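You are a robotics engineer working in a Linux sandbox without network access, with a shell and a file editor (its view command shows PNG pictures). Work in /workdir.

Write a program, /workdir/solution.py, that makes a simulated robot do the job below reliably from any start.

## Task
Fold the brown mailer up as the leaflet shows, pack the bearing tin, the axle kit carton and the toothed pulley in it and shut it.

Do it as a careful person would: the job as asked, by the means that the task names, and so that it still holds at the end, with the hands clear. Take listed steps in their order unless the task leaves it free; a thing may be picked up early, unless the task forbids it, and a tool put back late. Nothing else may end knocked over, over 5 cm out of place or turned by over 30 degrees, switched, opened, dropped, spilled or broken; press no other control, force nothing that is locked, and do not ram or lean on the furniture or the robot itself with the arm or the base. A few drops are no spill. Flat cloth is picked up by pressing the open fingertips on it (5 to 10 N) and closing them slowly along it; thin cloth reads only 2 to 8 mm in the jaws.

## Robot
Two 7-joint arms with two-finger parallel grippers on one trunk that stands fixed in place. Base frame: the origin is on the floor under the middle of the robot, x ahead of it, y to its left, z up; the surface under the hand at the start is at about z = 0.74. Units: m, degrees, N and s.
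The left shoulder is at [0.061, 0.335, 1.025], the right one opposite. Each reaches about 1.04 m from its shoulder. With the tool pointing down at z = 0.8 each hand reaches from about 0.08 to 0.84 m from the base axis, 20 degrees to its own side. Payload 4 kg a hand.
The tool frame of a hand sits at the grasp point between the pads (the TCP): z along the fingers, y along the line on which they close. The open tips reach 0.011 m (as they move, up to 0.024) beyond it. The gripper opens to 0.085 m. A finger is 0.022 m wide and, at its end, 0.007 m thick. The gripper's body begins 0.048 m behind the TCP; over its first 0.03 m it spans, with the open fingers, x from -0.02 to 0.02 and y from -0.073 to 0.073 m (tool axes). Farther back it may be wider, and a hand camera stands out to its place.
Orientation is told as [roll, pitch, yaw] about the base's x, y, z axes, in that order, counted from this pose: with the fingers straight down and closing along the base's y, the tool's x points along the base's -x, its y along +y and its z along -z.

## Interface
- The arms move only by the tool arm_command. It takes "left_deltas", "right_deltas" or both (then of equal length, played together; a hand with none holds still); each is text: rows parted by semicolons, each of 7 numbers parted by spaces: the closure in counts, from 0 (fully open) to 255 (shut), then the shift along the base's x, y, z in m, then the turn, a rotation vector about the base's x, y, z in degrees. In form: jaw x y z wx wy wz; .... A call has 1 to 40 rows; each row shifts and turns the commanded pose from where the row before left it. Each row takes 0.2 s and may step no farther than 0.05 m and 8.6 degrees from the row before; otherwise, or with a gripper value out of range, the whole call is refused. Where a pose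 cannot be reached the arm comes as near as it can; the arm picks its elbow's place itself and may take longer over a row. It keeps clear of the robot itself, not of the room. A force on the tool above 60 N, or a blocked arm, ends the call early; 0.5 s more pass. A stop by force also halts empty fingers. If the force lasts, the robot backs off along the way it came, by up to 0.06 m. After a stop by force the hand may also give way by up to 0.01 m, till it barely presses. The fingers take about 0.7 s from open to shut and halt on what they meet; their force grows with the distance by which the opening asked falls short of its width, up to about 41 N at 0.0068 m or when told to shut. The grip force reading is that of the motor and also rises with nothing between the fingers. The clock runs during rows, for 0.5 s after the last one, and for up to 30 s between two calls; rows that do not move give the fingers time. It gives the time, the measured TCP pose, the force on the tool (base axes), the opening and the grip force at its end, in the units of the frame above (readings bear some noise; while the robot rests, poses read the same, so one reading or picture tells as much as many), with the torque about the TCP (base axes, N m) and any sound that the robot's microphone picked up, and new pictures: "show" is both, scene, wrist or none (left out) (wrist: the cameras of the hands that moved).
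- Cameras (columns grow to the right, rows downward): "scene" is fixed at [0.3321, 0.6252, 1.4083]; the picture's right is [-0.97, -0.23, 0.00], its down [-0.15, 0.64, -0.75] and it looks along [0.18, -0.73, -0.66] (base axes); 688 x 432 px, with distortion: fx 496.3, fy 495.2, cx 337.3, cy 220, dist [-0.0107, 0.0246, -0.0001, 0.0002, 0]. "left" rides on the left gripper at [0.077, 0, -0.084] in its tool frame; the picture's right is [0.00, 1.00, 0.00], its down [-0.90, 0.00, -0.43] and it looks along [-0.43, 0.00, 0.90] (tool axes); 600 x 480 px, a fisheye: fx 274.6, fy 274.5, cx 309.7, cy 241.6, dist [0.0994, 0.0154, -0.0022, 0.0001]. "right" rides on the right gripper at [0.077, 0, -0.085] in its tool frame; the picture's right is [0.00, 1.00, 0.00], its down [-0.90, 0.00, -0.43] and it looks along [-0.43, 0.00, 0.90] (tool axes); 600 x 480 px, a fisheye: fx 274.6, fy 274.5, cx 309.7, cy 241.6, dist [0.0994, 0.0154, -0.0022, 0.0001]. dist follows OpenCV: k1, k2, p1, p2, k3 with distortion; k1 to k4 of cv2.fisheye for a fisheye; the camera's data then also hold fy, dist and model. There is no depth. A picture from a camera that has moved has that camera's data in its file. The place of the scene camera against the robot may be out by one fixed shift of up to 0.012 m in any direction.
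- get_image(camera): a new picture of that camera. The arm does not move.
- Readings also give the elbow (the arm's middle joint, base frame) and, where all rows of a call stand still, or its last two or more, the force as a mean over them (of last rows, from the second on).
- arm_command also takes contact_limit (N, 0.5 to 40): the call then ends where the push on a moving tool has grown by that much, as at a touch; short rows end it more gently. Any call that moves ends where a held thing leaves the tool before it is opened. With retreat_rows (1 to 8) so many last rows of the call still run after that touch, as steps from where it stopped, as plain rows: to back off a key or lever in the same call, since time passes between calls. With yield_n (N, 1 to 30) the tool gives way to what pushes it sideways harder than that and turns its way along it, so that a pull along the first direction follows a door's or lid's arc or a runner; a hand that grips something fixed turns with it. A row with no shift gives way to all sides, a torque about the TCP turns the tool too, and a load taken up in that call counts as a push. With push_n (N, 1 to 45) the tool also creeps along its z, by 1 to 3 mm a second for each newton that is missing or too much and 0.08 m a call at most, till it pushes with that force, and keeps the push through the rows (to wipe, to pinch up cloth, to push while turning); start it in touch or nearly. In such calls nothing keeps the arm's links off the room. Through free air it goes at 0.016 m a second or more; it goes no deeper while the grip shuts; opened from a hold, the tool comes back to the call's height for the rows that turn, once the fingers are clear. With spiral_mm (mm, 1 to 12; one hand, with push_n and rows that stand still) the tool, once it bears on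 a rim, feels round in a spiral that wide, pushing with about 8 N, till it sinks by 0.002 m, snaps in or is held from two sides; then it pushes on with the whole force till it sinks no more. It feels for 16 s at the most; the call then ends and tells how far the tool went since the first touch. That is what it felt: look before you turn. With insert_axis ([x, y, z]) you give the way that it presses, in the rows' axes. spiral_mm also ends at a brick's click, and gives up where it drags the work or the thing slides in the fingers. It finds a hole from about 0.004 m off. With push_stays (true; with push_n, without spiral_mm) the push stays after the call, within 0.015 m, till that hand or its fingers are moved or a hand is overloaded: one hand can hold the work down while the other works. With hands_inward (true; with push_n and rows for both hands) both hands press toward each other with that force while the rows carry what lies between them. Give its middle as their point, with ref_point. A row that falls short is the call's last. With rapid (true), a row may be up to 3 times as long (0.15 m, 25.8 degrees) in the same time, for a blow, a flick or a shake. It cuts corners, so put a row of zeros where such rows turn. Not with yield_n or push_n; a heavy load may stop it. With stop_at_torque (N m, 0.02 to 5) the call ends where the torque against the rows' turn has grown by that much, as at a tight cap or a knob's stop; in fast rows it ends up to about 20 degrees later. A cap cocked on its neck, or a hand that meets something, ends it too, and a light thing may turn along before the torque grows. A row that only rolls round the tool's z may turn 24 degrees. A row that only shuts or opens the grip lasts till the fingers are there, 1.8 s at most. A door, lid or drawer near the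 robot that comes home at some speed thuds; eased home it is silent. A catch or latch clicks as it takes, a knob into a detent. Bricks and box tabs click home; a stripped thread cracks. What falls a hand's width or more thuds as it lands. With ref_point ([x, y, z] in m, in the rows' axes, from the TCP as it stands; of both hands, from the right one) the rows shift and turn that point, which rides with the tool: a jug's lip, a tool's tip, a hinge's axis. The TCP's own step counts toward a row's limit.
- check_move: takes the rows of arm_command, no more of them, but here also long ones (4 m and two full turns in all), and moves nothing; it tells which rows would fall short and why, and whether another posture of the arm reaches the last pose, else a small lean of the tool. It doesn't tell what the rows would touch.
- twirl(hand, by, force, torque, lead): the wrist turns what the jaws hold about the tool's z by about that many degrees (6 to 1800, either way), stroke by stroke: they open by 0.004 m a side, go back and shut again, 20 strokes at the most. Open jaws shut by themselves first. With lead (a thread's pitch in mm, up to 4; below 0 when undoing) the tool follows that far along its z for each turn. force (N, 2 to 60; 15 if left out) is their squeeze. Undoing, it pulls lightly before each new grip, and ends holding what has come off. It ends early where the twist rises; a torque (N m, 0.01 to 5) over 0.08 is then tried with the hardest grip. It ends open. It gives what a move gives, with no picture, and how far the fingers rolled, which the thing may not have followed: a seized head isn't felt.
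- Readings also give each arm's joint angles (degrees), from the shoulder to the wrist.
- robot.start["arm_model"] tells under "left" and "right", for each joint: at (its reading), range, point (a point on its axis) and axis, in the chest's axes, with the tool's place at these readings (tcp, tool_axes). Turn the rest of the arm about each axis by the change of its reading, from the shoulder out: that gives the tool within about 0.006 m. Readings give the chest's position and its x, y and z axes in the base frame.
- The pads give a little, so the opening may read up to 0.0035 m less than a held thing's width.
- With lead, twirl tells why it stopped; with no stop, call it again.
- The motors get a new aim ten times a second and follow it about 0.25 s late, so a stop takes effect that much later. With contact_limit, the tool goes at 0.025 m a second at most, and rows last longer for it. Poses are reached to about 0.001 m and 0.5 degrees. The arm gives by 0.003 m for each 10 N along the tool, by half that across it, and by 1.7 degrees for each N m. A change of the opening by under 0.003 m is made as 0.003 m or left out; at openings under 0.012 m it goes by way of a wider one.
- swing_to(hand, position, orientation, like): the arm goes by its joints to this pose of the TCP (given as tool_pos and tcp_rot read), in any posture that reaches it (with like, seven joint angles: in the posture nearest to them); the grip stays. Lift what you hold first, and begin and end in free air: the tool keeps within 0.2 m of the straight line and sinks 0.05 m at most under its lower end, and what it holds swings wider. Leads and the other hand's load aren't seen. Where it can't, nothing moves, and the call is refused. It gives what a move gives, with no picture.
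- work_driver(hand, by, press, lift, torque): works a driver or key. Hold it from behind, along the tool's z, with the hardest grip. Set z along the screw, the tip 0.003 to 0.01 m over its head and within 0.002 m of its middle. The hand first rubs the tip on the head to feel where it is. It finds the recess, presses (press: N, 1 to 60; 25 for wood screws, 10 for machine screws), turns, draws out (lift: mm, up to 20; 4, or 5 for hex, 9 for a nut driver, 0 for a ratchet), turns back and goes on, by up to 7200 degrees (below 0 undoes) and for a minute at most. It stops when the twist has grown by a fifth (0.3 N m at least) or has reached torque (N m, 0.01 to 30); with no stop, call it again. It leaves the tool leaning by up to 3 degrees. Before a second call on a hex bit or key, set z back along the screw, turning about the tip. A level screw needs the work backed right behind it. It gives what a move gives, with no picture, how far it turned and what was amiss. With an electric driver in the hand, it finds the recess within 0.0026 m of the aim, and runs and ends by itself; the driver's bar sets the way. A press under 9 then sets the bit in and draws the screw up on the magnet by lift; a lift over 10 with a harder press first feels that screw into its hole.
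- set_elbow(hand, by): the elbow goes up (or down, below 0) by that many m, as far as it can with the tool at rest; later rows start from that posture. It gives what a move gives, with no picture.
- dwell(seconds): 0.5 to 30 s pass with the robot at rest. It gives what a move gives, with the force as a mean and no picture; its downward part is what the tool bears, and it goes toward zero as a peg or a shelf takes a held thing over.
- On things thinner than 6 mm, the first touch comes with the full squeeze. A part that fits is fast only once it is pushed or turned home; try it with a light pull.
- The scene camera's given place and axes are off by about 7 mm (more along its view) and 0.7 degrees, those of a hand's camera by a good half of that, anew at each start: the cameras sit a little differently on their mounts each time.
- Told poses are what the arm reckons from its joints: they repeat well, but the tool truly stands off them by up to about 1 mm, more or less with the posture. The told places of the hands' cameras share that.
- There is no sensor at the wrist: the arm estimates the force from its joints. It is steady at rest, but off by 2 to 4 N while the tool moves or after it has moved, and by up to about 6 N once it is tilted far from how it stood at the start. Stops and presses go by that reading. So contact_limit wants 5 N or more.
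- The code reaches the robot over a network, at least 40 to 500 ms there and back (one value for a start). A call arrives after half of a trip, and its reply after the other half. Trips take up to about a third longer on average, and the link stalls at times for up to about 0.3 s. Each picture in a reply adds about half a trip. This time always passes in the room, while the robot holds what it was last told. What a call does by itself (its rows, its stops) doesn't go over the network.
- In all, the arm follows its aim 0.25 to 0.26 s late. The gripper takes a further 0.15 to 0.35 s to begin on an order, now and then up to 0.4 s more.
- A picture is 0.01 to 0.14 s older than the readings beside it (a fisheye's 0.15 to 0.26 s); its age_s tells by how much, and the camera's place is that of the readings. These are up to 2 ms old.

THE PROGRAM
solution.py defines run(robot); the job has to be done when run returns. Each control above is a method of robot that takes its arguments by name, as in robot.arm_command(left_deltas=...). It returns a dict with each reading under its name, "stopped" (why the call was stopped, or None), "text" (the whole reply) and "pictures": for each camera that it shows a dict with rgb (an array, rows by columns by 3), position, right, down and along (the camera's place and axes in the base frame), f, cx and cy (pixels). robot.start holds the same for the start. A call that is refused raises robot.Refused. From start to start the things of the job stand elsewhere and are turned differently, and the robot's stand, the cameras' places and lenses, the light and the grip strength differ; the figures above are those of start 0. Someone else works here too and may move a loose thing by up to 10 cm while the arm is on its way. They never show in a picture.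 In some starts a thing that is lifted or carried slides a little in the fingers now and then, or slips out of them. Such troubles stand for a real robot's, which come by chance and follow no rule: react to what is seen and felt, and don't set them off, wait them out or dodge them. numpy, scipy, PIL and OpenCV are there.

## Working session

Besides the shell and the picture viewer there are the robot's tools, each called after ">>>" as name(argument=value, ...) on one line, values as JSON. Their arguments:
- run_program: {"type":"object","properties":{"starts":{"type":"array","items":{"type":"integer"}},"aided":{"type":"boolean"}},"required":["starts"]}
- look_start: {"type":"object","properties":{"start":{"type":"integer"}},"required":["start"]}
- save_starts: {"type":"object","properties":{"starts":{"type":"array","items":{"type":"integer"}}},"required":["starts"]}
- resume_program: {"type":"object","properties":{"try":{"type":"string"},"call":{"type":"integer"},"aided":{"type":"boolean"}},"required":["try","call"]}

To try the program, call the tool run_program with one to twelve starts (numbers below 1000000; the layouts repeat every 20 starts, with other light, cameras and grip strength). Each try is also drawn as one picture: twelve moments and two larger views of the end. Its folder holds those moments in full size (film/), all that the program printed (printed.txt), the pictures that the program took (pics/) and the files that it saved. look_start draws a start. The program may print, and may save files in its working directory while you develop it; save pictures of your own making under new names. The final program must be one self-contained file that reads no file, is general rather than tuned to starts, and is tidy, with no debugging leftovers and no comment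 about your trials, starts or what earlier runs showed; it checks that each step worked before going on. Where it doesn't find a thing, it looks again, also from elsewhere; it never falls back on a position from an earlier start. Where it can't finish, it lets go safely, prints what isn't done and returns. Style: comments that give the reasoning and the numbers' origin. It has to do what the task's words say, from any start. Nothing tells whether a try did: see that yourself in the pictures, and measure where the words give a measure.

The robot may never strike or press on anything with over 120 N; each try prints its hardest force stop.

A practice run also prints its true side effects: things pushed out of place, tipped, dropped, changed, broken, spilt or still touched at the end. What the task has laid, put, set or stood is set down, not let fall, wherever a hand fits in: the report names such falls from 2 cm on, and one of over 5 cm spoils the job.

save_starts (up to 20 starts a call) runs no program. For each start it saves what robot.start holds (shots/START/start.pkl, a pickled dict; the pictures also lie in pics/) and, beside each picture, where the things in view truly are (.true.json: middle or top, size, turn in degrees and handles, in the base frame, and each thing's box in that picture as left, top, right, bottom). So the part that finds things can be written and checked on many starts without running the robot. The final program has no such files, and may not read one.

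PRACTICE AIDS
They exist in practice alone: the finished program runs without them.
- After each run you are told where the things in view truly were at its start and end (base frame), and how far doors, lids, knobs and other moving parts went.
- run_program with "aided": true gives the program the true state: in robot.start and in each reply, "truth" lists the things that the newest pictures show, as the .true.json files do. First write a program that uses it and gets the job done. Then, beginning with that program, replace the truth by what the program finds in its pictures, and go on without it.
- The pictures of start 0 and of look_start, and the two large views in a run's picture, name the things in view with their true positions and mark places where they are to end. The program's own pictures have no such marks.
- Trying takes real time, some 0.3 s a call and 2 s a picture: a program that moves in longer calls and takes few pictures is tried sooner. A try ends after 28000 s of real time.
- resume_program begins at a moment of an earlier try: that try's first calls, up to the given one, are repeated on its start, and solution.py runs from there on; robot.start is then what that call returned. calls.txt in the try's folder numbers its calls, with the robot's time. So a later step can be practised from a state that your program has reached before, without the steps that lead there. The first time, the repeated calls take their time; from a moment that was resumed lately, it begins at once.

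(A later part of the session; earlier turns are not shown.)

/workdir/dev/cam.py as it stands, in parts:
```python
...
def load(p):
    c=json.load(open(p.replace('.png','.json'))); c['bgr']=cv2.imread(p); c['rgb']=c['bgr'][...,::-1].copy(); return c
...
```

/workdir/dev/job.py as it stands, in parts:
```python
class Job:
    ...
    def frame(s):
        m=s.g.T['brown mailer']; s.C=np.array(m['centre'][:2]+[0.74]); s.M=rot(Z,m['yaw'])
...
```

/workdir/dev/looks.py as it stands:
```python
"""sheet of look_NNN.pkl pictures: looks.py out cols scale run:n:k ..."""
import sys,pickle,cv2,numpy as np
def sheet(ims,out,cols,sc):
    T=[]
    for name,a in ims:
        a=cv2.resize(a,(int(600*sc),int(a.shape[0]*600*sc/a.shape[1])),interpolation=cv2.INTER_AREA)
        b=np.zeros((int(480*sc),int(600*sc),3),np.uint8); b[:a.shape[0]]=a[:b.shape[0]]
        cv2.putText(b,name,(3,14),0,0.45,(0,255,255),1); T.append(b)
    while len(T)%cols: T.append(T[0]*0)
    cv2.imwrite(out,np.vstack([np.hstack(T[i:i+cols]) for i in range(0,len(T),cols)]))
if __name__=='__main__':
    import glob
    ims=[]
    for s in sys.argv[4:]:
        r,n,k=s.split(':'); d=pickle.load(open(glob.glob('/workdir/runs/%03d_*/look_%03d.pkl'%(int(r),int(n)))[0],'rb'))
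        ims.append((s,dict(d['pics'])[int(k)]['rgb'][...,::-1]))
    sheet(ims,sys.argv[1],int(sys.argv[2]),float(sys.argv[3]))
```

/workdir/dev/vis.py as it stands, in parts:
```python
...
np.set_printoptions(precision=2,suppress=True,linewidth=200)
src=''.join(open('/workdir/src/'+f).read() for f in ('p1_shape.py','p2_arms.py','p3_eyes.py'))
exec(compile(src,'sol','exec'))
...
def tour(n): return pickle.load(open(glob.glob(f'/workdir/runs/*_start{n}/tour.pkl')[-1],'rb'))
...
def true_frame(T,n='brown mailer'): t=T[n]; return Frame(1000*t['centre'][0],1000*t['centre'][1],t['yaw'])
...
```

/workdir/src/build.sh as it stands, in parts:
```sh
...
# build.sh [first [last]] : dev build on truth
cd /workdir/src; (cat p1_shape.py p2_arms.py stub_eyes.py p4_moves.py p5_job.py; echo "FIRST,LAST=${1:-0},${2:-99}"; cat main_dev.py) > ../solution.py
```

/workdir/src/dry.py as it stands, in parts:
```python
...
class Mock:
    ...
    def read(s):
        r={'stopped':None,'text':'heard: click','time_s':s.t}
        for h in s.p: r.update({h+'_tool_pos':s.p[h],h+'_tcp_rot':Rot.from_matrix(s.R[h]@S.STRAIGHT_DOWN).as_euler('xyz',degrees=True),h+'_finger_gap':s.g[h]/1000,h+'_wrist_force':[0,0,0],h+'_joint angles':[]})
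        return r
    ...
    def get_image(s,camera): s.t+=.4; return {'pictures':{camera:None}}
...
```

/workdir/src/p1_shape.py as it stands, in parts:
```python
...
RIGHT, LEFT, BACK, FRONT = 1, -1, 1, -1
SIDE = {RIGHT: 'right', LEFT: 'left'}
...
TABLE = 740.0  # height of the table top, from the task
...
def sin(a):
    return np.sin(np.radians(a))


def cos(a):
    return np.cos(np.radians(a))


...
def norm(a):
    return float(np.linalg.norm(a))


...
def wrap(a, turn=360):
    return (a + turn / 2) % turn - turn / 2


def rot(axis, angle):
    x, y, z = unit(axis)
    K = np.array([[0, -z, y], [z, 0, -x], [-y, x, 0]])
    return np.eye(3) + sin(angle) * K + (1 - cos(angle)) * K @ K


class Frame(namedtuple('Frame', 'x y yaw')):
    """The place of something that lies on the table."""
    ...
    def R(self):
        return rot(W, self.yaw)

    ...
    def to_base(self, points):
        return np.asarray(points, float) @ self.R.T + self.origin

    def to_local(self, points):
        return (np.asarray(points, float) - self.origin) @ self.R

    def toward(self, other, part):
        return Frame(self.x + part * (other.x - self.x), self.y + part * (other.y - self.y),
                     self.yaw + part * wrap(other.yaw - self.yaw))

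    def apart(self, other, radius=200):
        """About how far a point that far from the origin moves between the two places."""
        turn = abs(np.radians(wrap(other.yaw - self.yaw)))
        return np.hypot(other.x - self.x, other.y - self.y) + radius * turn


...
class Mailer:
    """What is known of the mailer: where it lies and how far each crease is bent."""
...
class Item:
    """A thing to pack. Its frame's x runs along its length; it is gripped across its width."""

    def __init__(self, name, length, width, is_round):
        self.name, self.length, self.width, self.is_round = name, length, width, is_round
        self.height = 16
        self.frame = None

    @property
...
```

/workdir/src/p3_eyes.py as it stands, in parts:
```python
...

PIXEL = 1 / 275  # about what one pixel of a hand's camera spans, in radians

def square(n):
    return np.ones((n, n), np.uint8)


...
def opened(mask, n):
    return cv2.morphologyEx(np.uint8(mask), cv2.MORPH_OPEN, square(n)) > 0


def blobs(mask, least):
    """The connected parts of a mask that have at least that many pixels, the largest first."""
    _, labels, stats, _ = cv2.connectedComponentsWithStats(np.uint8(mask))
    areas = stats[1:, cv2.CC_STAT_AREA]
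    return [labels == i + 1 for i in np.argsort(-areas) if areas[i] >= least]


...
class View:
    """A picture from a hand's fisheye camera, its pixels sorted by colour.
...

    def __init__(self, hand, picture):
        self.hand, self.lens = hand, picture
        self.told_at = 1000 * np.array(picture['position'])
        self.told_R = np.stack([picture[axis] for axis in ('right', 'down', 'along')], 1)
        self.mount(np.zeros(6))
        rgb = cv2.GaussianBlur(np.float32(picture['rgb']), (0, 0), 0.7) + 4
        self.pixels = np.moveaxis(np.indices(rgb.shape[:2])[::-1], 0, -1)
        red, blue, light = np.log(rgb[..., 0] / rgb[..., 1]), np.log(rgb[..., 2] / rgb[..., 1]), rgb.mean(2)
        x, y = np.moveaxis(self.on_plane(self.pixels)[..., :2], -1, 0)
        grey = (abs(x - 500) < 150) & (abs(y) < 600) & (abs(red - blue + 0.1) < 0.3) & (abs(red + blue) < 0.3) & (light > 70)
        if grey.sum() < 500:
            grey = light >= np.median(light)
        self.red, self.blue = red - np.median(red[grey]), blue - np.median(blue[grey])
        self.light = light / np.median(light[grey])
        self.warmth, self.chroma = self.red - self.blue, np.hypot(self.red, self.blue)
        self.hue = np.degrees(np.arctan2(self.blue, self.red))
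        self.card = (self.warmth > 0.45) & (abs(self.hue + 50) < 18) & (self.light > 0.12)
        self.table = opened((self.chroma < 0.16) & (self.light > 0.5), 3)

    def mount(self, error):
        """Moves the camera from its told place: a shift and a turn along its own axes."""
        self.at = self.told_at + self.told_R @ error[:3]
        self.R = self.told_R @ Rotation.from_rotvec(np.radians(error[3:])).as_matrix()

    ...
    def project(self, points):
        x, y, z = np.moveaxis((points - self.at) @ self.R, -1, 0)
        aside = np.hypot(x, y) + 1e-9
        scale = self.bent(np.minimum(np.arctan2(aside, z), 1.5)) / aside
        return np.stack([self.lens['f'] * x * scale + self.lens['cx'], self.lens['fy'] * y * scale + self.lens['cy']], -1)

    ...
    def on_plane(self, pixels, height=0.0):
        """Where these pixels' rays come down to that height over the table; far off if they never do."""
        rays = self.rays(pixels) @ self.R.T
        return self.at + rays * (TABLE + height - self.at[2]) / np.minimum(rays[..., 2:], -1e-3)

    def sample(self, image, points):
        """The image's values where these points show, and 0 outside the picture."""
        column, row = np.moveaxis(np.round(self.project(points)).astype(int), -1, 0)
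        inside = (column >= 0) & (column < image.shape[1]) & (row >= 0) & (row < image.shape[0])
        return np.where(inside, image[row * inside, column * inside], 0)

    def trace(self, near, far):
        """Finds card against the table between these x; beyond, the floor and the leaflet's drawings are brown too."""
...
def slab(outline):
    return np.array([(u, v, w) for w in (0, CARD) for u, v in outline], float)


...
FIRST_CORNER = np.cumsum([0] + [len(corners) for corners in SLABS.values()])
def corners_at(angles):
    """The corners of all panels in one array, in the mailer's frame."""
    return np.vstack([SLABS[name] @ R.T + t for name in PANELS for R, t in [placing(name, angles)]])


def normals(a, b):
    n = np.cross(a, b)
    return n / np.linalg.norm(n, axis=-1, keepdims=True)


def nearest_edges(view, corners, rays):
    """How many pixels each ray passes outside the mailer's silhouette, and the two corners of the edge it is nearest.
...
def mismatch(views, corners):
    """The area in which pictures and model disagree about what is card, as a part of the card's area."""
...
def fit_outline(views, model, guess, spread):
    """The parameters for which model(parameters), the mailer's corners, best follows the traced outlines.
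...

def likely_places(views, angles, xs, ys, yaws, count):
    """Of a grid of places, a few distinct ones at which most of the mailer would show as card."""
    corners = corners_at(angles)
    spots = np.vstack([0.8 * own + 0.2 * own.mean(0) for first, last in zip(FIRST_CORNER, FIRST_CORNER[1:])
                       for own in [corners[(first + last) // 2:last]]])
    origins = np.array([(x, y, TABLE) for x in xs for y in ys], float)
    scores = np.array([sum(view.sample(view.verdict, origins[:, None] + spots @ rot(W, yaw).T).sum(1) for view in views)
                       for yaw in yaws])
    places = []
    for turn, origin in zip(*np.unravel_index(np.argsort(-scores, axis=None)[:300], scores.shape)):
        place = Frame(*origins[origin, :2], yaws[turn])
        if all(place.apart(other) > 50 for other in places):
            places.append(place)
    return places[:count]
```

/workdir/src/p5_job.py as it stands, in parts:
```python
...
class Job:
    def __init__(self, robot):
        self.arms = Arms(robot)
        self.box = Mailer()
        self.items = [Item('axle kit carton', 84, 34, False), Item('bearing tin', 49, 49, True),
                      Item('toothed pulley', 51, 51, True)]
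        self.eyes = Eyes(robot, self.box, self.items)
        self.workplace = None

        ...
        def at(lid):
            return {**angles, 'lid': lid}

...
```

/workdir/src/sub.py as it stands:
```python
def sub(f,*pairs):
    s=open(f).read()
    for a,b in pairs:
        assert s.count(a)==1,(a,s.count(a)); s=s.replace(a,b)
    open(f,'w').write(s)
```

View /tmp/a.png

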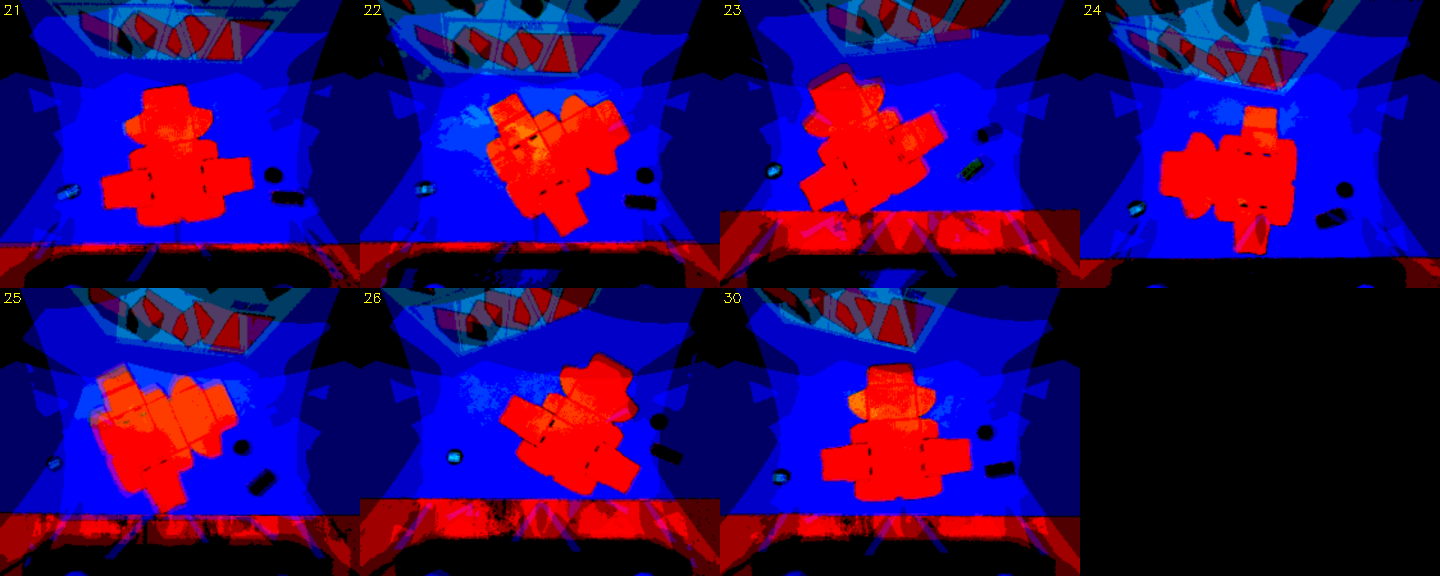

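```bash
cd /workdir; cat > /tmp/v3.py <<'E'
exec(open('/workdir/dev/vis.py').read())
import json
sets=[]
for n in (21,22,23,24,25,26,30):
    d=tour(n); sets+=[(n,k,p,d['T']) for k,p in d['pics'] if k]
for n in range(20):
    s=pickle.load(open(f'/workdir/shots/{n}/start.pkl','rb')); T={}
    for c in ('scene','left','right'): T.update({x['name']:x for x in json.load(open(f'/workdir/shots/{n}/pics/000_{c}.true.json'))['things']})
    sets+=[(n,k,s['pictures'][SIDE[k]],T) for k in SIDE]
crops=[];st={}
for n,k,p,T in sets:
    v=View(k,p)
    for name in ('bearing tin','axle kit carton','toothed pulley'):
        if name not in T: continue
        F=true_frame(T,name); c=v.project(F.origin+8*W)
        if not(25<c[0]<575 and 25<c[1]<455) or norm(F.origin-v.at)>480: continue
        a=np.radians(np.arange(0,360,20)); P=np.stack([20*np.cos(a),20*np.sin(a),0*a+16],1) if name[0]!='a' else np.array([(x,y,16) for x in range(-36,37,9) for y in(-13,13)],float)
        P=F.to_base(P)
        if np.median(v.sample(v.chroma,P))<.2 and np.median(v.sample(v.light,P))<.5: continue
        r=[np.median(v.sample(m,P)) for m in (v.hue%360,v.chroma,v.light)]; st.setdefault(name,[]).append(r)
        x,y=np.int32(c); im=np.pad(p['rgb'],((40,40),(40,40),(0,0)))[y:y+80,x:x+80,::-1]; crops.append((r[1],name,im))
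for k,r in st.items(): r=np.array(r); print(k,len(r),np.percentile(r,[0,5,50,95,100],axis=0).T,sep='\n')
rows=[]
for name in st:
    c=sorted([c for c in crops if c[1]==name],key=lambda c:c[0]); rows.append(np.hstack([x[2] for x in c[:10]+c[-2:]]))
cv2.imwrite('/tmp/a.png',cv2.resize(np.vstack(rows),None,fx=1.4,fy=1.4))
E
python3 /tmp/v3.py
```

```text
axle kit carton
38
[[279.28 279.46 282.81 288.92 296.06]
 [  0.11   0.27   0.88   1.54   1.67]
 [  0.61   0.7    1.02   1.3    1.37]]
toothed pulley
40
[[ 53.9   54.2   56.22  57.11 308.22]
 [  0.24   0.28   0.5    0.71   0.72]
 [  0.3    0.67   0.91   1.03   1.07]]
bearing tin
35
[[122.14 125.7  133.73 138.5  139.37]
 [  0.04   0.26   0.58   0.86   0.89]
 [  0.42   0.57   0.73   0.94   0.98]]
```

View /tmp/a.png

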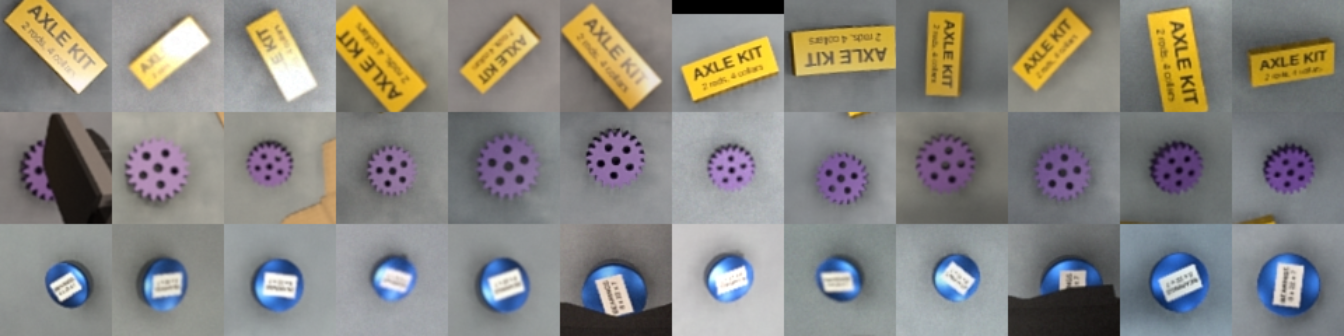

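```bash
cd /workdir/src; python3 - <<'E'
from sub import sub
sub('p1_shape.py',
('''    def __init__(self, name, length, width, is_round):
        self.name, self.length, self.width, self.is_round = name, length, width, is_round
        self.height = 16
        self.frame = None
''','''    def __init__(self, name, length, width, hue):
        self.name, self.length, self.width, self.hue = name, length, width, hue
        self.is_round = length == width
        self.height = 16
        self.frame = None
        self.packed = False

    @property
    def corners(self):
        if self.is_round:
            outline = [(cos(a), sin(a)) for a in range(0, 360, 10)]
        else:
            outline = [(1, 1), (-1, 1), (-1, -1), (1, -1)]
        return np.array([(a * self.length / 2, b * self.width / 2, w) for w in (0, self.height) for a, b in outline])
'''))
sub('p5_job.py',("""[Item('axle kit carton', 84, 34, False), Item('bearing tin', 49, 49, True),
                      Item('toothed pulley', 51, 51, True)]""","""[Item('axle kit carton', 84, 34, -84), Item('bearing tin', 49, 49, 132), Item('toothed pulley', 51, 51, 56)]"""))
sub('p3_eyes.py',
('''    def __init__(self, hand, picture):''','''    def __init__(self, hand, picture, error):'''),
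('''        self.mount(np.zeros(6))''','''        self.mount(error)'''),
('''        self.card = (self.warmth > 0.45) & (abs(self.hue + 50) < 18) & (self.light > 0.12)
''','''        self.glare = rgb.min(2) > 240
        self.card = (self.warmth > 0.45) & (abs(self.hue + 50) < 18) & (self.light > 0.12)
'''))
s=open('p3_eyes.py').read()
s=s[:s.index('def likely_places')]+'''def likely_places(views, angles, xs, ys, yaws):
    """Of a grid of places, a few distinct ones at which most of the mailer would show as card."""
    corners = corners_at(angles)
    spots = np.vstack([part * own + (1 - part) * own.mean(0) for first, last in zip(FIRST_CORNER, FIRST_CORNER[1:])
                       for own in [corners[(first + last) // 2:last]] for part in (0.7,)])
    origins = np.array([(x, y, TABLE) for x in xs for y in ys], float)
    scores = np.array([sum(view.sample(view.verdict, origins[:, None] + spots @ rot(W, yaw).T).sum(1) for view in views)
                       for yaw in yaws])
    places = []
    for turn, origin in zip(*np.unravel_index(np.argsort(-scores, axis=None)[:300], scores.shape)):
        place = Frame(*origins[origin, :2], yaws[turn])
        if all(place.apart(other) > 50 for other in places):
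            places.append(place)
    return places[:4]


# ---------------------------------------------------------------- the things to pack in pictures

def coloured_blobs(view, item):
    """The pixels of each patch in the thing's colour. Glare may turn much of the carton white."""
    tint = (abs(wrap(view.hue - item.hue)) < 20) & (view.light > 0.15)
    strong = opened(tint & (view.chroma > (0.22 if item.is_round else 0.5)), 2)
    weak = opened(tint & (view.chroma > 0.15) | view.glare & (not item.is_round), 2)
    joined = cv2.morphologyEx(np.uint8(weak | strong), cv2.MORPH_CLOSE, square(7))
    return [view.pixels[blob] for blob in blobs(joined, 80) if np.sum(blob & strong) > 25]


def rectangle_round(view, item, pixels):
    (x, y), size, turn = cv2.minAreaRect(np.float32(view.on_plane(pixels, item.height / 2)[:, :2]))
    return Frame(x, y, turn if size[0] > size[1] else turn + 90), np.sort(size)


def sighting(view, item):
    """Where the thing lies if this picture shows all of it, else None."""
    for pixels in coloured_blobs(view, item):
        seen, size = rectangle_round(view, item, pixels)
        distance = norm(seen.origin - view.at)
        if distance < 2.2 * (view.at[2] - TABLE):
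            # The thing's sides show too; a model of it in that place tells by how much that misleads.
            ideal, ideal_size = rectangle_round(view, item, view.project(seen.to_base(item.corners)))
            if abs(size - ideal_size).max() < 3 + 2.5 * PIXEL * distance:
                return ideal.toward(seen._replace(yaw=ideal.yaw + wrap(seen.yaw - ideal.yaw, 180)), 2)
    return None


class Eyes:
    """Keeps the mailer and the things to pack up to date from the hands' cameras."""

    def __init__(self, robot, box, items):
        self.robot, self.box, self.items = robot, box, items
        self.mounts = {k: np.zeros(6) for k in SIDE}
        self.table_edge = self.leaflet_x = None

    def pictures(self, hands=SIDE):
        return [View(k, self.robot.get_image(camera=SIDE[k])['pictures'][SIDE[k]], self.mounts[k]) for k in hands]

    def find_bounds(self, views):
        """Finds the table's front edge and the nearest point of the leaflet's foot."""
        xs, ys = np.arange(100, 900, 4.0), np.arange(-500, 501, 4.0)
        grid = np.stack([*np.meshgrid(xs, ys, indexing='ij'), np.full((len(xs), len(ys)), TABLE)], -1)
        table = sum(view.sample(view.table, grid) for view in views) > 0
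        self.table_edge = xs[np.argmax(table.mean(1) > 0.5)]
        # The leaflet's white is warmer than the table by 0.16; two cameras must agree on it.
        paper = sum(view.sample((abs(view.warmth - 0.19) < 0.09) & (view.light > 1.0), grid) for view in views) > 1
        parts = blobs(opened(paper & (grid[..., 0] > self.table_edge + 350), 2), 150)
        self.leaflet_x = min([xs[-1]] + [grid[part][:, 0].min() - 8 for part in parts])

    def traced(self, views):
        return [view.trace(self.table_edge + 6, self.leaflet_x) for view in views]

    def survey(self, views):
        """Finds the flat blank anywhere on the table, and from it how the cameras sit on their mounts."""
        def model(values):
            for view in views:
                view.mount(values[3:9] if view.hand == RIGHT else values[9:])
            return Frame(*values[:3]).to_base(flat)

        self.find_bounds(views)
        self.traced(views)
        flat = corners_at({})
        for place in likely_places(views, {}, np.arange(self.table_edge + 60, 680, 20), np.arange(-300, 301, 20), np.arange(-180, 180, 8)):
            # The task gives the cameras' errors: some 4 mm and 0.4 degrees in all.
            values = fit_outline(views, model, [*place] + [0] * 12, [50, 50, 20] + ([3] * 3 + [0.4] * 3) * 2)
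            self.fitness = [mismatch([view], model(values)) for view in views]
            if max(self.fitness) < MATCH:
                self.box.frame, self.mounts = Frame(*values[:3]), {RIGHT: values[3:9], LEFT: values[9:]}
                return True
        return False

    def find_item(self, item, views):
        """Takes the thing's place from the nearest camera that shows all of it."""
        found = [(norm(frame.origin - view.at), frame) for view in views for frame in [sighting(view, item)] if frame]
        if found:
            item.frame = min(found)[1]
        return bool(found)
'''
s=s.replace("PIXEL = 1 / 275","MATCH = 0.15  # a right fit leaves under a tenth of the card unexplained, a wrong one a third\nPIXEL = 1 / 275")
open('p3_eyes.py','w').write(s)
E
cat > /tmp/v1.py <<'E'
exec(open('/workdir/dev/vis.py').read())
import json
ITEMS=lambda:[Item('axle kit carton', 84, 34, -84), Item('bearing tin', 49, 49, 132), Item('toothed pulley', 51, 51, 56)]
for n in (21,22,23,24,25,26,30):
    d=tour(n); t0=time.time(); views=[View(k,p,np.zeros(6)) for k,p in d['pics'] if k]
    e=Eyes(None,Mailer(),ITEMS()); ok=e.survey(views); F=true_frame(d['T'])
    print(n,ok,e.table_edge,e.leaflet_x,ok and np.array(e.box.frame)-F,np.array(e.fitness),'%.1f'%(time.time()-t0))
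    for i in e.items:
        T=true_frame(d['T'],i.name); print('   ',i.name[:5],*['%5.1f %5.1f %4.0f|'%(f.x-T.x,f.y-T.y,0 if i.is_round else wrap(f.yaw-T.yaw,180)) if f else '        -       |' for v in views for f in [sighting(v,i)]])
E
python3 /tmp/v1.py
```

```text
21 True 232.0 788.0 [-0.08 -0.47 -0.36] [0. 0. 0. 0. 0. 0.] 2.0
    axle    1.1   0.8    0|         -       |  -1.7  -3.4   -0|         -       |   1.0  -3.3    1|         -       |
    beari         -       |   1.2   4.4    0|         -       |         -       |         -       |  -0.7   4.5    0|
    tooth   1.3   1.7    0|   1.7  -0.6    0|  -1.9  -1.9    0|  -2.2  -7.8    0|   1.1  -3.3    0|  -2.1   1.0    0|
22 True 240.0 748.0 [ 1.36 -0.64 -0.38] [0.   0.   0.   0.   0.01 0.  ] 1.7
    axle    1.7   1.8   -0|         -       |  -1.9  -2.6   -1|  -3.8  -5.2   -0|   0.5  -2.4    0|  -1.8   4.4   -1|
    beari         -       |   2.7   4.9    0|         -       |  -2.3   0.0    0|         -       |         -       |
    tooth   2.8   0.6    0|         -       |  -0.2  -2.8    0|  -6.4  -2.6    0|   1.5  -2.9    0|         -       |
23 True 340.0 828.0 [ 0.59 -1.89  0.41] [0.   0.   0.   0.   0.   0.01] 1.7
    axle    0.8  -0.5    0|   3.4  -0.8   -0|  -2.4  -3.5   -1|  -1.3  -9.7    0|   0.2  -3.8   -0|   0.4   1.2    0|
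    beari         -       |   2.9   1.7    0|         -       |  -0.9  -2.2    0|         -       |         -       |
    tooth   2.0  -1.2    0|   3.9  -2.0    0|  -1.0  -4.8    0|         -       |         -       |   0.1   2.2    0|
24 True 192.0 696.0 [-1.09 -0.7   0.52] [0. 0. 0. 0. 0. 0.] 2.1
    axle   -1.1  -0.3   -0|   0.7  -1.7    0|  -1.9  -3.5   -0|  -3.5  -4.9    0|         -       |  -2.7  -1.0   -0|
    beari         -       |  -0.8   3.7    0|         -       |         -       |         -       |         -       |
    tooth  -0.3  -0.4    0|   2.3  -0.8    0|  -1.0  -4.7    0|  -3.1  -4.7    0|   0.4  -4.0    0|  -1.8  -2.0    0|
25 True 276.0 780.0 [-1.04 -1.37 -0.08] [0.   0.07 0.01 0.02 0.   0.02] 1.8
    axle   -0.3  -1.7   -0|         -       |  -4.6  -4.3    1|  -4.7  -6.9   -0|  -1.7  -4.9   -1|  -2.9  -2.5   -1|
    beari         -       |   1.2   3.0    0|         -       |  -4.2   0.2    0|         -       |         -       |
    tooth   0.3  -0.8    0|   1.0  -2.3    0|  -2.7  -3.8    0|  -4.6  -5.6    0|  -1.5  -4.3    0|  -2.6  -1.7    0|
26 True 336.0 772.0 [-1.58 -1.03 -0.55] [0.   0.   0.   0.   0.01 0.  ] 1.4
    axle   -0.3   0.6    1|         -       |  -3.1  -4.7    0|         -       |         -       |         -       |
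    beari         -       |   2.2   4.4    0|         -       |  -1.8   0.4    0|         -       |  -1.5   1.9    0|
    tooth  -0.4   0.7    0|  -0.8  -3.5    0|  -3.2  -4.2    0|         -       |         -       |         -       |
30 True 288.0 792.0 [-0.19  0.66  0.27] [0. 0. 0. 0. 0. 0.] 1.5
    axle    0.7   0.9   -0|   1.4   0.2    0|  -1.5  -3.1   -1|         -       |   0.7  -3.4   -0|  -2.5   5.6   -1|
    beari         -       |   0.4   5.6    0|         -       |  -3.4   1.9    0|         -       |         -       |
    tooth   2.5   2.4    0|   2.9  -0.1    0|   0.2  -2.2    0|         -       |   1.7  -2.4    0|   0.2   1.9    0|
```

```bash
cd /workdir; cat > /tmp/v1.py <<'E'
exec(open('/workdir/dev/vis.py').read())
ITEMS=lambda:[Item('axle kit carton', 84, 34, -84), Item('bearing tin', 49, 49, 132), Item('toothed pulley', 51, 51, 56)]
ims=[]
for n in (21,22,23,24,25,26,30):
    d=tour(n); t0=time.time(); views=[View(k,p,np.zeros(6)) for k,p in d['pics'] if k]
    e=Eyes(None,Mailer(),ITEMS()); ok=e.survey(views); F=true_frame(d['T'])
    c=e.box.frame.to_base(corners_at({})); r=[nearest_edges(v,c,v.outline)[0] for v in views]
    print(n,e.mounts[1],e.mounts[-1],' '.join('%.2f/%.2f'%(x[abs(x)<3].mean(),x[abs(x)<3].std()) for x in r))
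    if n in (21,30):
        for v in views[2::2]:
            a=cv2.resize(v.lens['rgb'][...,::-1],None,fx=1.25,fy=1.25)
            dd,ed=nearest_edges(v,c,v.outline); seen=(c-v.at)@v.R; nn=normals(seen[ed[:,0]],seen[ed[:,1]])
            P=v.project(v.at+v.outline@v.R.T); Q=v.project(v.at+(v.outline-nn*dd[:,None]*PIXEL*12)@v.R.T)
            for p,q,x in list(zip(P,Q,dd))[::2]:
                if abs(x)<3: cv2.line(a,np.int32(p*1.25),np.int32(q*1.25),(0,0,255) if x>0 else (255,0,0),1)
            ims.append(a[:450])
cv2.imwrite('/tmp/a.png',np.vstack([np.hstack(ims[:2]),np.hstack(ims[2:])]))
print({k:v for k,v in d['pics'][3][1].items() if k!='rgb'})
E
python3 /tmp/v1.py
```

```text
21 [ 0.56 -2.22  5.37  0.08 -0.09  0.54] [ 0.88 -1.08 -2.6   0.    0.25 -0.28] 0.02/0.69 0.05/0.69 0.11/0.79 0.15/0.72 -0.01/0.69 -0.09/0.62
22 [ 4.42  1.19  2.23  0.28 -0.32 -0.  ] [ 0.77  2.58 -4.66 -0.05  0.16  0.13] -0.27/0.67 -0.08/0.63 0.02/0.73 -0.18/0.59 -0.18/0.73 -0.18/0.55
23 [ 3.46  3.98 -4.41  0.23  0.31  0.2 ] [-0.69 -3.58 11.94 -0.37  0.48  0.26] 0.04/0.84 -0.24/0.61 -0.06/0.63 -0.01/0.94 -0.02/0.69 0.01/0.73
24 [ 0.32  0.85 -6.81  0.32  0.02 -0.03] [ 0.02  1.68 -2.56 -0.01  0.33  0.09] -0.23/0.69 -0.23/0.55 -0.02/0.82 -0.02/0.76 -0.05/0.81 0.06/0.75
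25 [ 8.71  3.62  8.06 -0.08  0.09  0.06] [  0.32  -0.27 -12.7   -0.02  -0.71  -0.06] -0.14/0.67 -0.18/0.55 -0.18/0.77 -0.10/0.56 -0.06/0.77 -0.05/0.61
26 [  0.98  -0.25 -10.3    0.05  -0.19   0.17] [-0.27 -0.08 -0.83  0.34  0.09 -0.29] -0.10/0.57 0.18/0.67 -0.05/0.71 0.06/0.61 -0.14/0.84 -0.15/0.56
30 [-0.9  -3.09 -4.09  0.08 -0.14 -0.45] [-2.26 -0.8   0.37  0.21 -0.23 -0.1 ] -0.01/0.65 0.09/0.68 0.11/0.77 0.09/0.75 -0.05/0.70 -0.10/0.59
{'position': array([ 0.58, -0.17,  1.09]), 'right': array([ 0., -1., -0.]), 'down': array([-0.91, -0.01,  0.42]), 'along': array([-0.42,  0.  , -0.91]), 'f': 274.6, 'cx': 309.7, 'cy': 241.6, 'fy': 274.5, 'dist': array([ 0.1 ,  0.02, -0.  ,  0.  ]), 'model': 'fisheye', 'age_s': 0.182}
```

View /tmp/a.png

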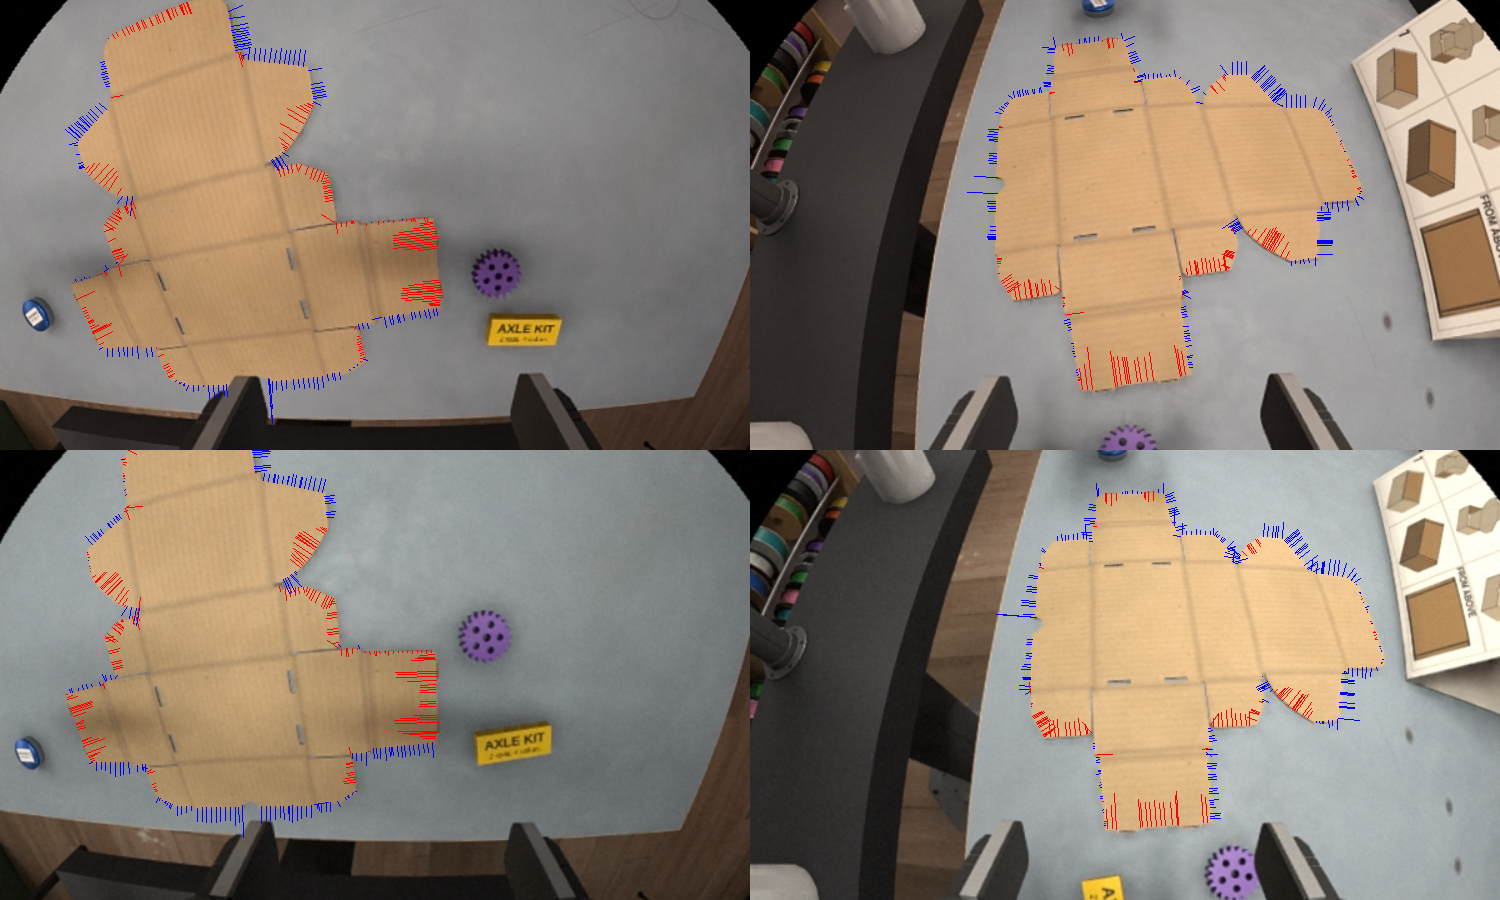

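```bash
cd /workdir; cat > dev/ba.py <<'E'
exec(open('/workdir/dev/vis.py').read())
# shape parameters
P0=dict(fw=125.6,e0=59.5,e1=133,e2=63,e3=136,e4=107,e5=111,e6=121.5,e7=122.5,o=57.5,t=53.5,iu=232,iv=50.5,tw=72.5,tl=297.5,tr=20,
 w0=127,w1=133,w2=140,w3=152,w4=166,wu=137,w5=177,w6=209,w7=219,w8=230,bias=0)
names=list(P0)
def blank(q):
    g=dict(zip(names,q)); out={}
    band=lambda u,a,b:[(-u,a),(u,a),(u,b),(-u,b)]
    out['base']=band(88.3,-56.5,56.5); out['back wall']=band(85,56.5,125.6); out['front wall']=band(85,-56.5,-g['fw']); out['lid']=band(77,125.6,235.1)
    h=[(g['tw'],235.1)]+[(g['tw']-g['tr']+g['tr']*cos(a),g['tl']-g['tr']+g['tr']*sin(a)) for a in(0,30,60,90)]; out['tuck']=h+[(-u,v) for u,v in h[::-1]]
    for k in(1,-1):
        m=lambda h:[(k*u,v) for u,v in h+[(u,-v) for u,v in h[::-1]]]
        for e in(1,-1): out[k,e]=[(k*u,e*v) for u,v in[(85,g['e0']),(g['e1'],g['e0']),(g['e3'],g['e2']),(g['e3'],g['e4']),(g['e5'],g['e6']),(85,g['e7'])]]
        out[k,'o']=m([(88.3,g['o']),(157.3,g['o'])]); out[k,'t']=m([(157.3,g['t']),(164,g['t'])]); out[k,'i']=m([(164,g['t']),(g['iu'],g['iv'])])
        out[k,'w']=[(k*u,v) for u,v in[(77,g['w0']),(92,g['w1']),(106,g['w2']),(119,g['w3']),(130,g['w4']),(g['wu'],g['w5']),(g['wu'],g['w6']),(107,g['w7']),(77,g['w8'])]]
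    return [slab(o) for o in out.values()]
q=np.array(list(P0.values()),float); FIRST_CORNER=np.cumsum([0]+[len(s) for s in blank(q)])
S=[]
for n in (21,22,23,24,25,26,30):
    d=tour(n); views=[View(k,p,np.zeros(6)) for k,p in d['pics'] if k]; e=Eyes(None,Mailer(),[]); e.find_bounds(views); e.traced(views); F=true_frame(d['T'])
    S.append([views,np.array([*F]+[0]*12,float),np.array([*F]+[0]*12,float),d])
sp=np.array([.5,.5,.3]+[3,3,7,.3,.3,.3]*2)
def res(views,p,flat,edges,bias):
    c=Frame(*p[:3]).to_base(flat); r=[]
    for v,ed in zip(views,edges):
        v.mount(p[3:9] if v.hand>0 else p[9:]); s=(c-v.at)@v.R; r.append(np.sum(v.outline*normals(s[ed[:,0]],s[ed[:,1]]),1)/PIXEL-bias)
    return np.concatenate(r)
for reach_px in(14,8,6,4,4,3,3,2.5,2,2,2):
    N=len(q)+15*len(S); H=np.zeros((N,N)); b=np.zeros(N); flat=np.vstack(blank(q)); dq=[np.vstack(blank(q+.01*s)) for s in np.eye(len(q))]; allr=[]
    for i,(views,p,p0,d) in enumerate(S):
        for v in views: v.mount(p[3:9] if v.hand>0 else p[9:])
        ed=[nearest_edges(v,Frame(*p[:3]).to_base(flat),v.outline)[1] for v in views]; r=res(views,p,flat,ed,q[-1]); allr.append(r)
        J=np.stack([res(views,p,f,ed,q[-1]+.01*(j==len(q)-1))-r for j,f in enumerate(dq)]+[res(views,p+.01*s,flat,ed,q[-1])-r for s in np.eye(15)],1)/.01
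        w=np.maximum(0,1-(r/reach_px)**2)**2/5; ix=np.r_[:len(q),len(q)+15*i:len(q)+15*i+15]
        H[np.ix_(ix,ix)]+=J.T*w@J; b[ix]+=J.T*w@r; H[ix[-15:],ix[-15:]]+=1/sp**2; b[ix[-15:]]+=(p-p0)/sp**2
    H[range(len(q)),range(len(q))]+=.3; x=np.linalg.solve(H,b); q-=x[:len(q)]
    for i,s in enumerate(S): s[1]-=x[len(q)+15*i:][:15]
r=np.concatenate(allr); print(dict(zip(names,q.round(1))),r[abs(r)<2].std())
ITEMS=[Item('axle kit carton', 84, 34, -84), Item('bearing tin', 49, 49, 132), Item('toothed pulley', 51, 51, 56)]
im=np.full((4*440,4*245,3),255,np.uint8); px=lambda u,v:(int(4*abs(u)),int(4*(305-v)))
for views,p,p0,d in S:
    print(p[:3]-p0[:3],p[3:9],p[9:])
    for v in views:
        v.mount(p[3:9] if v.hand>0 else p[9:]); R=v.outline@v.R.T; L=Frame(*p[:3]).to_local(v.at+R*(741.8-v.at[2])/R[:,2:])
        for u,vv,_ in L[R[:,2]<-.85]: cv2.circle(im,px(u,vv),0,(0,0,0))
    for i in ITEMS[::2]:
        T=true_frame(d['T'],i.name); print('   ',i.name[:5],*['%4.1f %4.1f|'%(f.x-T.x,f.y-T.y) if f else '    -    |' for v in views for f in [sighting(v,i)]],end='')
    print()
for s in blank(q):
    if s[:,0].max()>0: cv2.polylines(im,[np.int32([px(max(u,0),v) for u,v,_ in s[:len(s)//2]])],True,(0,0,255),1)
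cv2.imwrite('/tmp/a.png',np.ascontiguousarray(np.rot90(im,-1)))
E
python3 dev/ba.py
```

```text
{'fw': np.float64(125.6), 'e0': np.float64(63.4), 'e1': np.float64(136.7), 'e2': np.float64(59.7), 'e3': np.float64(137.5), 'e4': np.float64(107.7), 'e5': np.float64(112.9), 'e6': np.float64(121.6), 'e7': np.float64(124.0), 'o': np.float64(58.2), 't': np.float64(54.0), 'iu': np.float64(232.4), 'iv': np.float64(50.7), 'tw': np.float64(72.7), 'tl': np.float64(298.6), 'tr': np.float64(21.7), 'w0': np.float64(126.7), 'w1': np.float64(131.4), 'w2': np.float64(139.0), 'w3': np.float64(150.9), 'w4': np.float64(164.4), 'wu': np.float64(137.1), 'w5': np.float64(174.9), 'w6': np.float64(207.6), 'w7': np.float64(218.6), 'w8': np.float64(229.5), 'bias': np.float64(-0.7)} 0.4153968101599412
[ 0.1  -0.39 -0.4 ] [ 0.7  -1.85  6.97  0.18 -0.11  0.53] [ 1.37 -0.58 -0.99  0.1   0.18 -0.21]
    axle   1.8  1.2|     -    | -1.2 -2.6|     -    |  1.5 -2.2|     -    |    tooth  1.7  2.0|  1.5  0.8| -1.8 -1.4| -2.8 -5.5|  0.6 -2.2| -2.5  1.9|
[ 1.13 -0.73 -0.25] [ 4.06  0.6   3.22  0.23 -0.25 -0.14] [ 0.25  1.68 -3.92 -0.13  0.23  0.05]
    axle   1.9  1.5|     -    | -1.1 -2.4| -2.6 -4.5|  1.1 -1.8| -0.9  5.5|    tooth  2.9  0.5|     -    |  0.4 -2.3| -5.3 -1.6|  1.9 -2.1|     -    |
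[ 0.09 -1.89  0.29] [ 4.31  3.92 -2.36  0.26  0.18  0.21] [ 0.39 -1.7  13.21 -0.1   0.36  0.31]
    axle   0.9  0.0|  2.8 -0.2| -2.5 -3.3| -2.1 -8.2|  0.3 -3.1| -0.1  0.4|    tooth  1.6 -0.7|  3.0 -1.1| -1.7 -4.6|     -    |     -    | -0.1  0.8|
[-1.07 -0.46  0.46] [ 0.07 -0.71 -7.06  0.14  0.06  0.05] [-0.1   0.56 -1.89 -0.14  0.35  0.1 ]
    axle  -1.3 -0.1|  1.2 -0.1| -1.8 -3.5| -3.2 -4.4|     -    | -2.1  0.4|    tooth -0.8 -0.2|  2.5  0.7| -0.7 -4.7| -2.8 -4.0|  0.0 -3.5| -1.6 -0.3|
[-1.01 -1.36 -0.03] [ 9.02  2.53  8.87 -0.17  0.08 -0.06] [ -0.23  -2.02 -12.36  -0.23  -0.64  -0.11]
    axle  -0.2 -1.4|     -    | -3.9 -4.4| -3.9 -6.8| -1.1 -4.3| -2.3 -0.6|    tooth  0.0 -0.5|  1.4 -0.8| -2.4 -3.9| -3.8 -4.9| -1.2 -3.6| -2.5 -0.1|
[-1.62 -0.78 -0.46] [ 1.34 -0.5  -9.91 -0.01 -0.24  0.07] [-1.08 -0.5   0.42  0.33  0.21 -0.37]
    axle   0.0  0.5|     -    | -2.9 -4.1|     -    |     -    |     -    |    tooth -0.1  0.7| -0.3 -0.7| -3.2 -3.6|     -    |     -    |     -    |
[-0.03  0.49  0.25] [-0.64 -2.89 -2.36  0.13 -0.17 -0.46] [-2.28 -0.12  1.88  0.34 -0.24 -0.05]
    axle   1.2  1.3|  1.6  1.7| -1.4 -2.5|     -    |  1.0 -2.4| -2.7  6.1|    tooth  2.5  2.6|  2.7  1.4| -0.2 -1.8|     -    |  1.4 -1.6| -0.1  2.3|
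```

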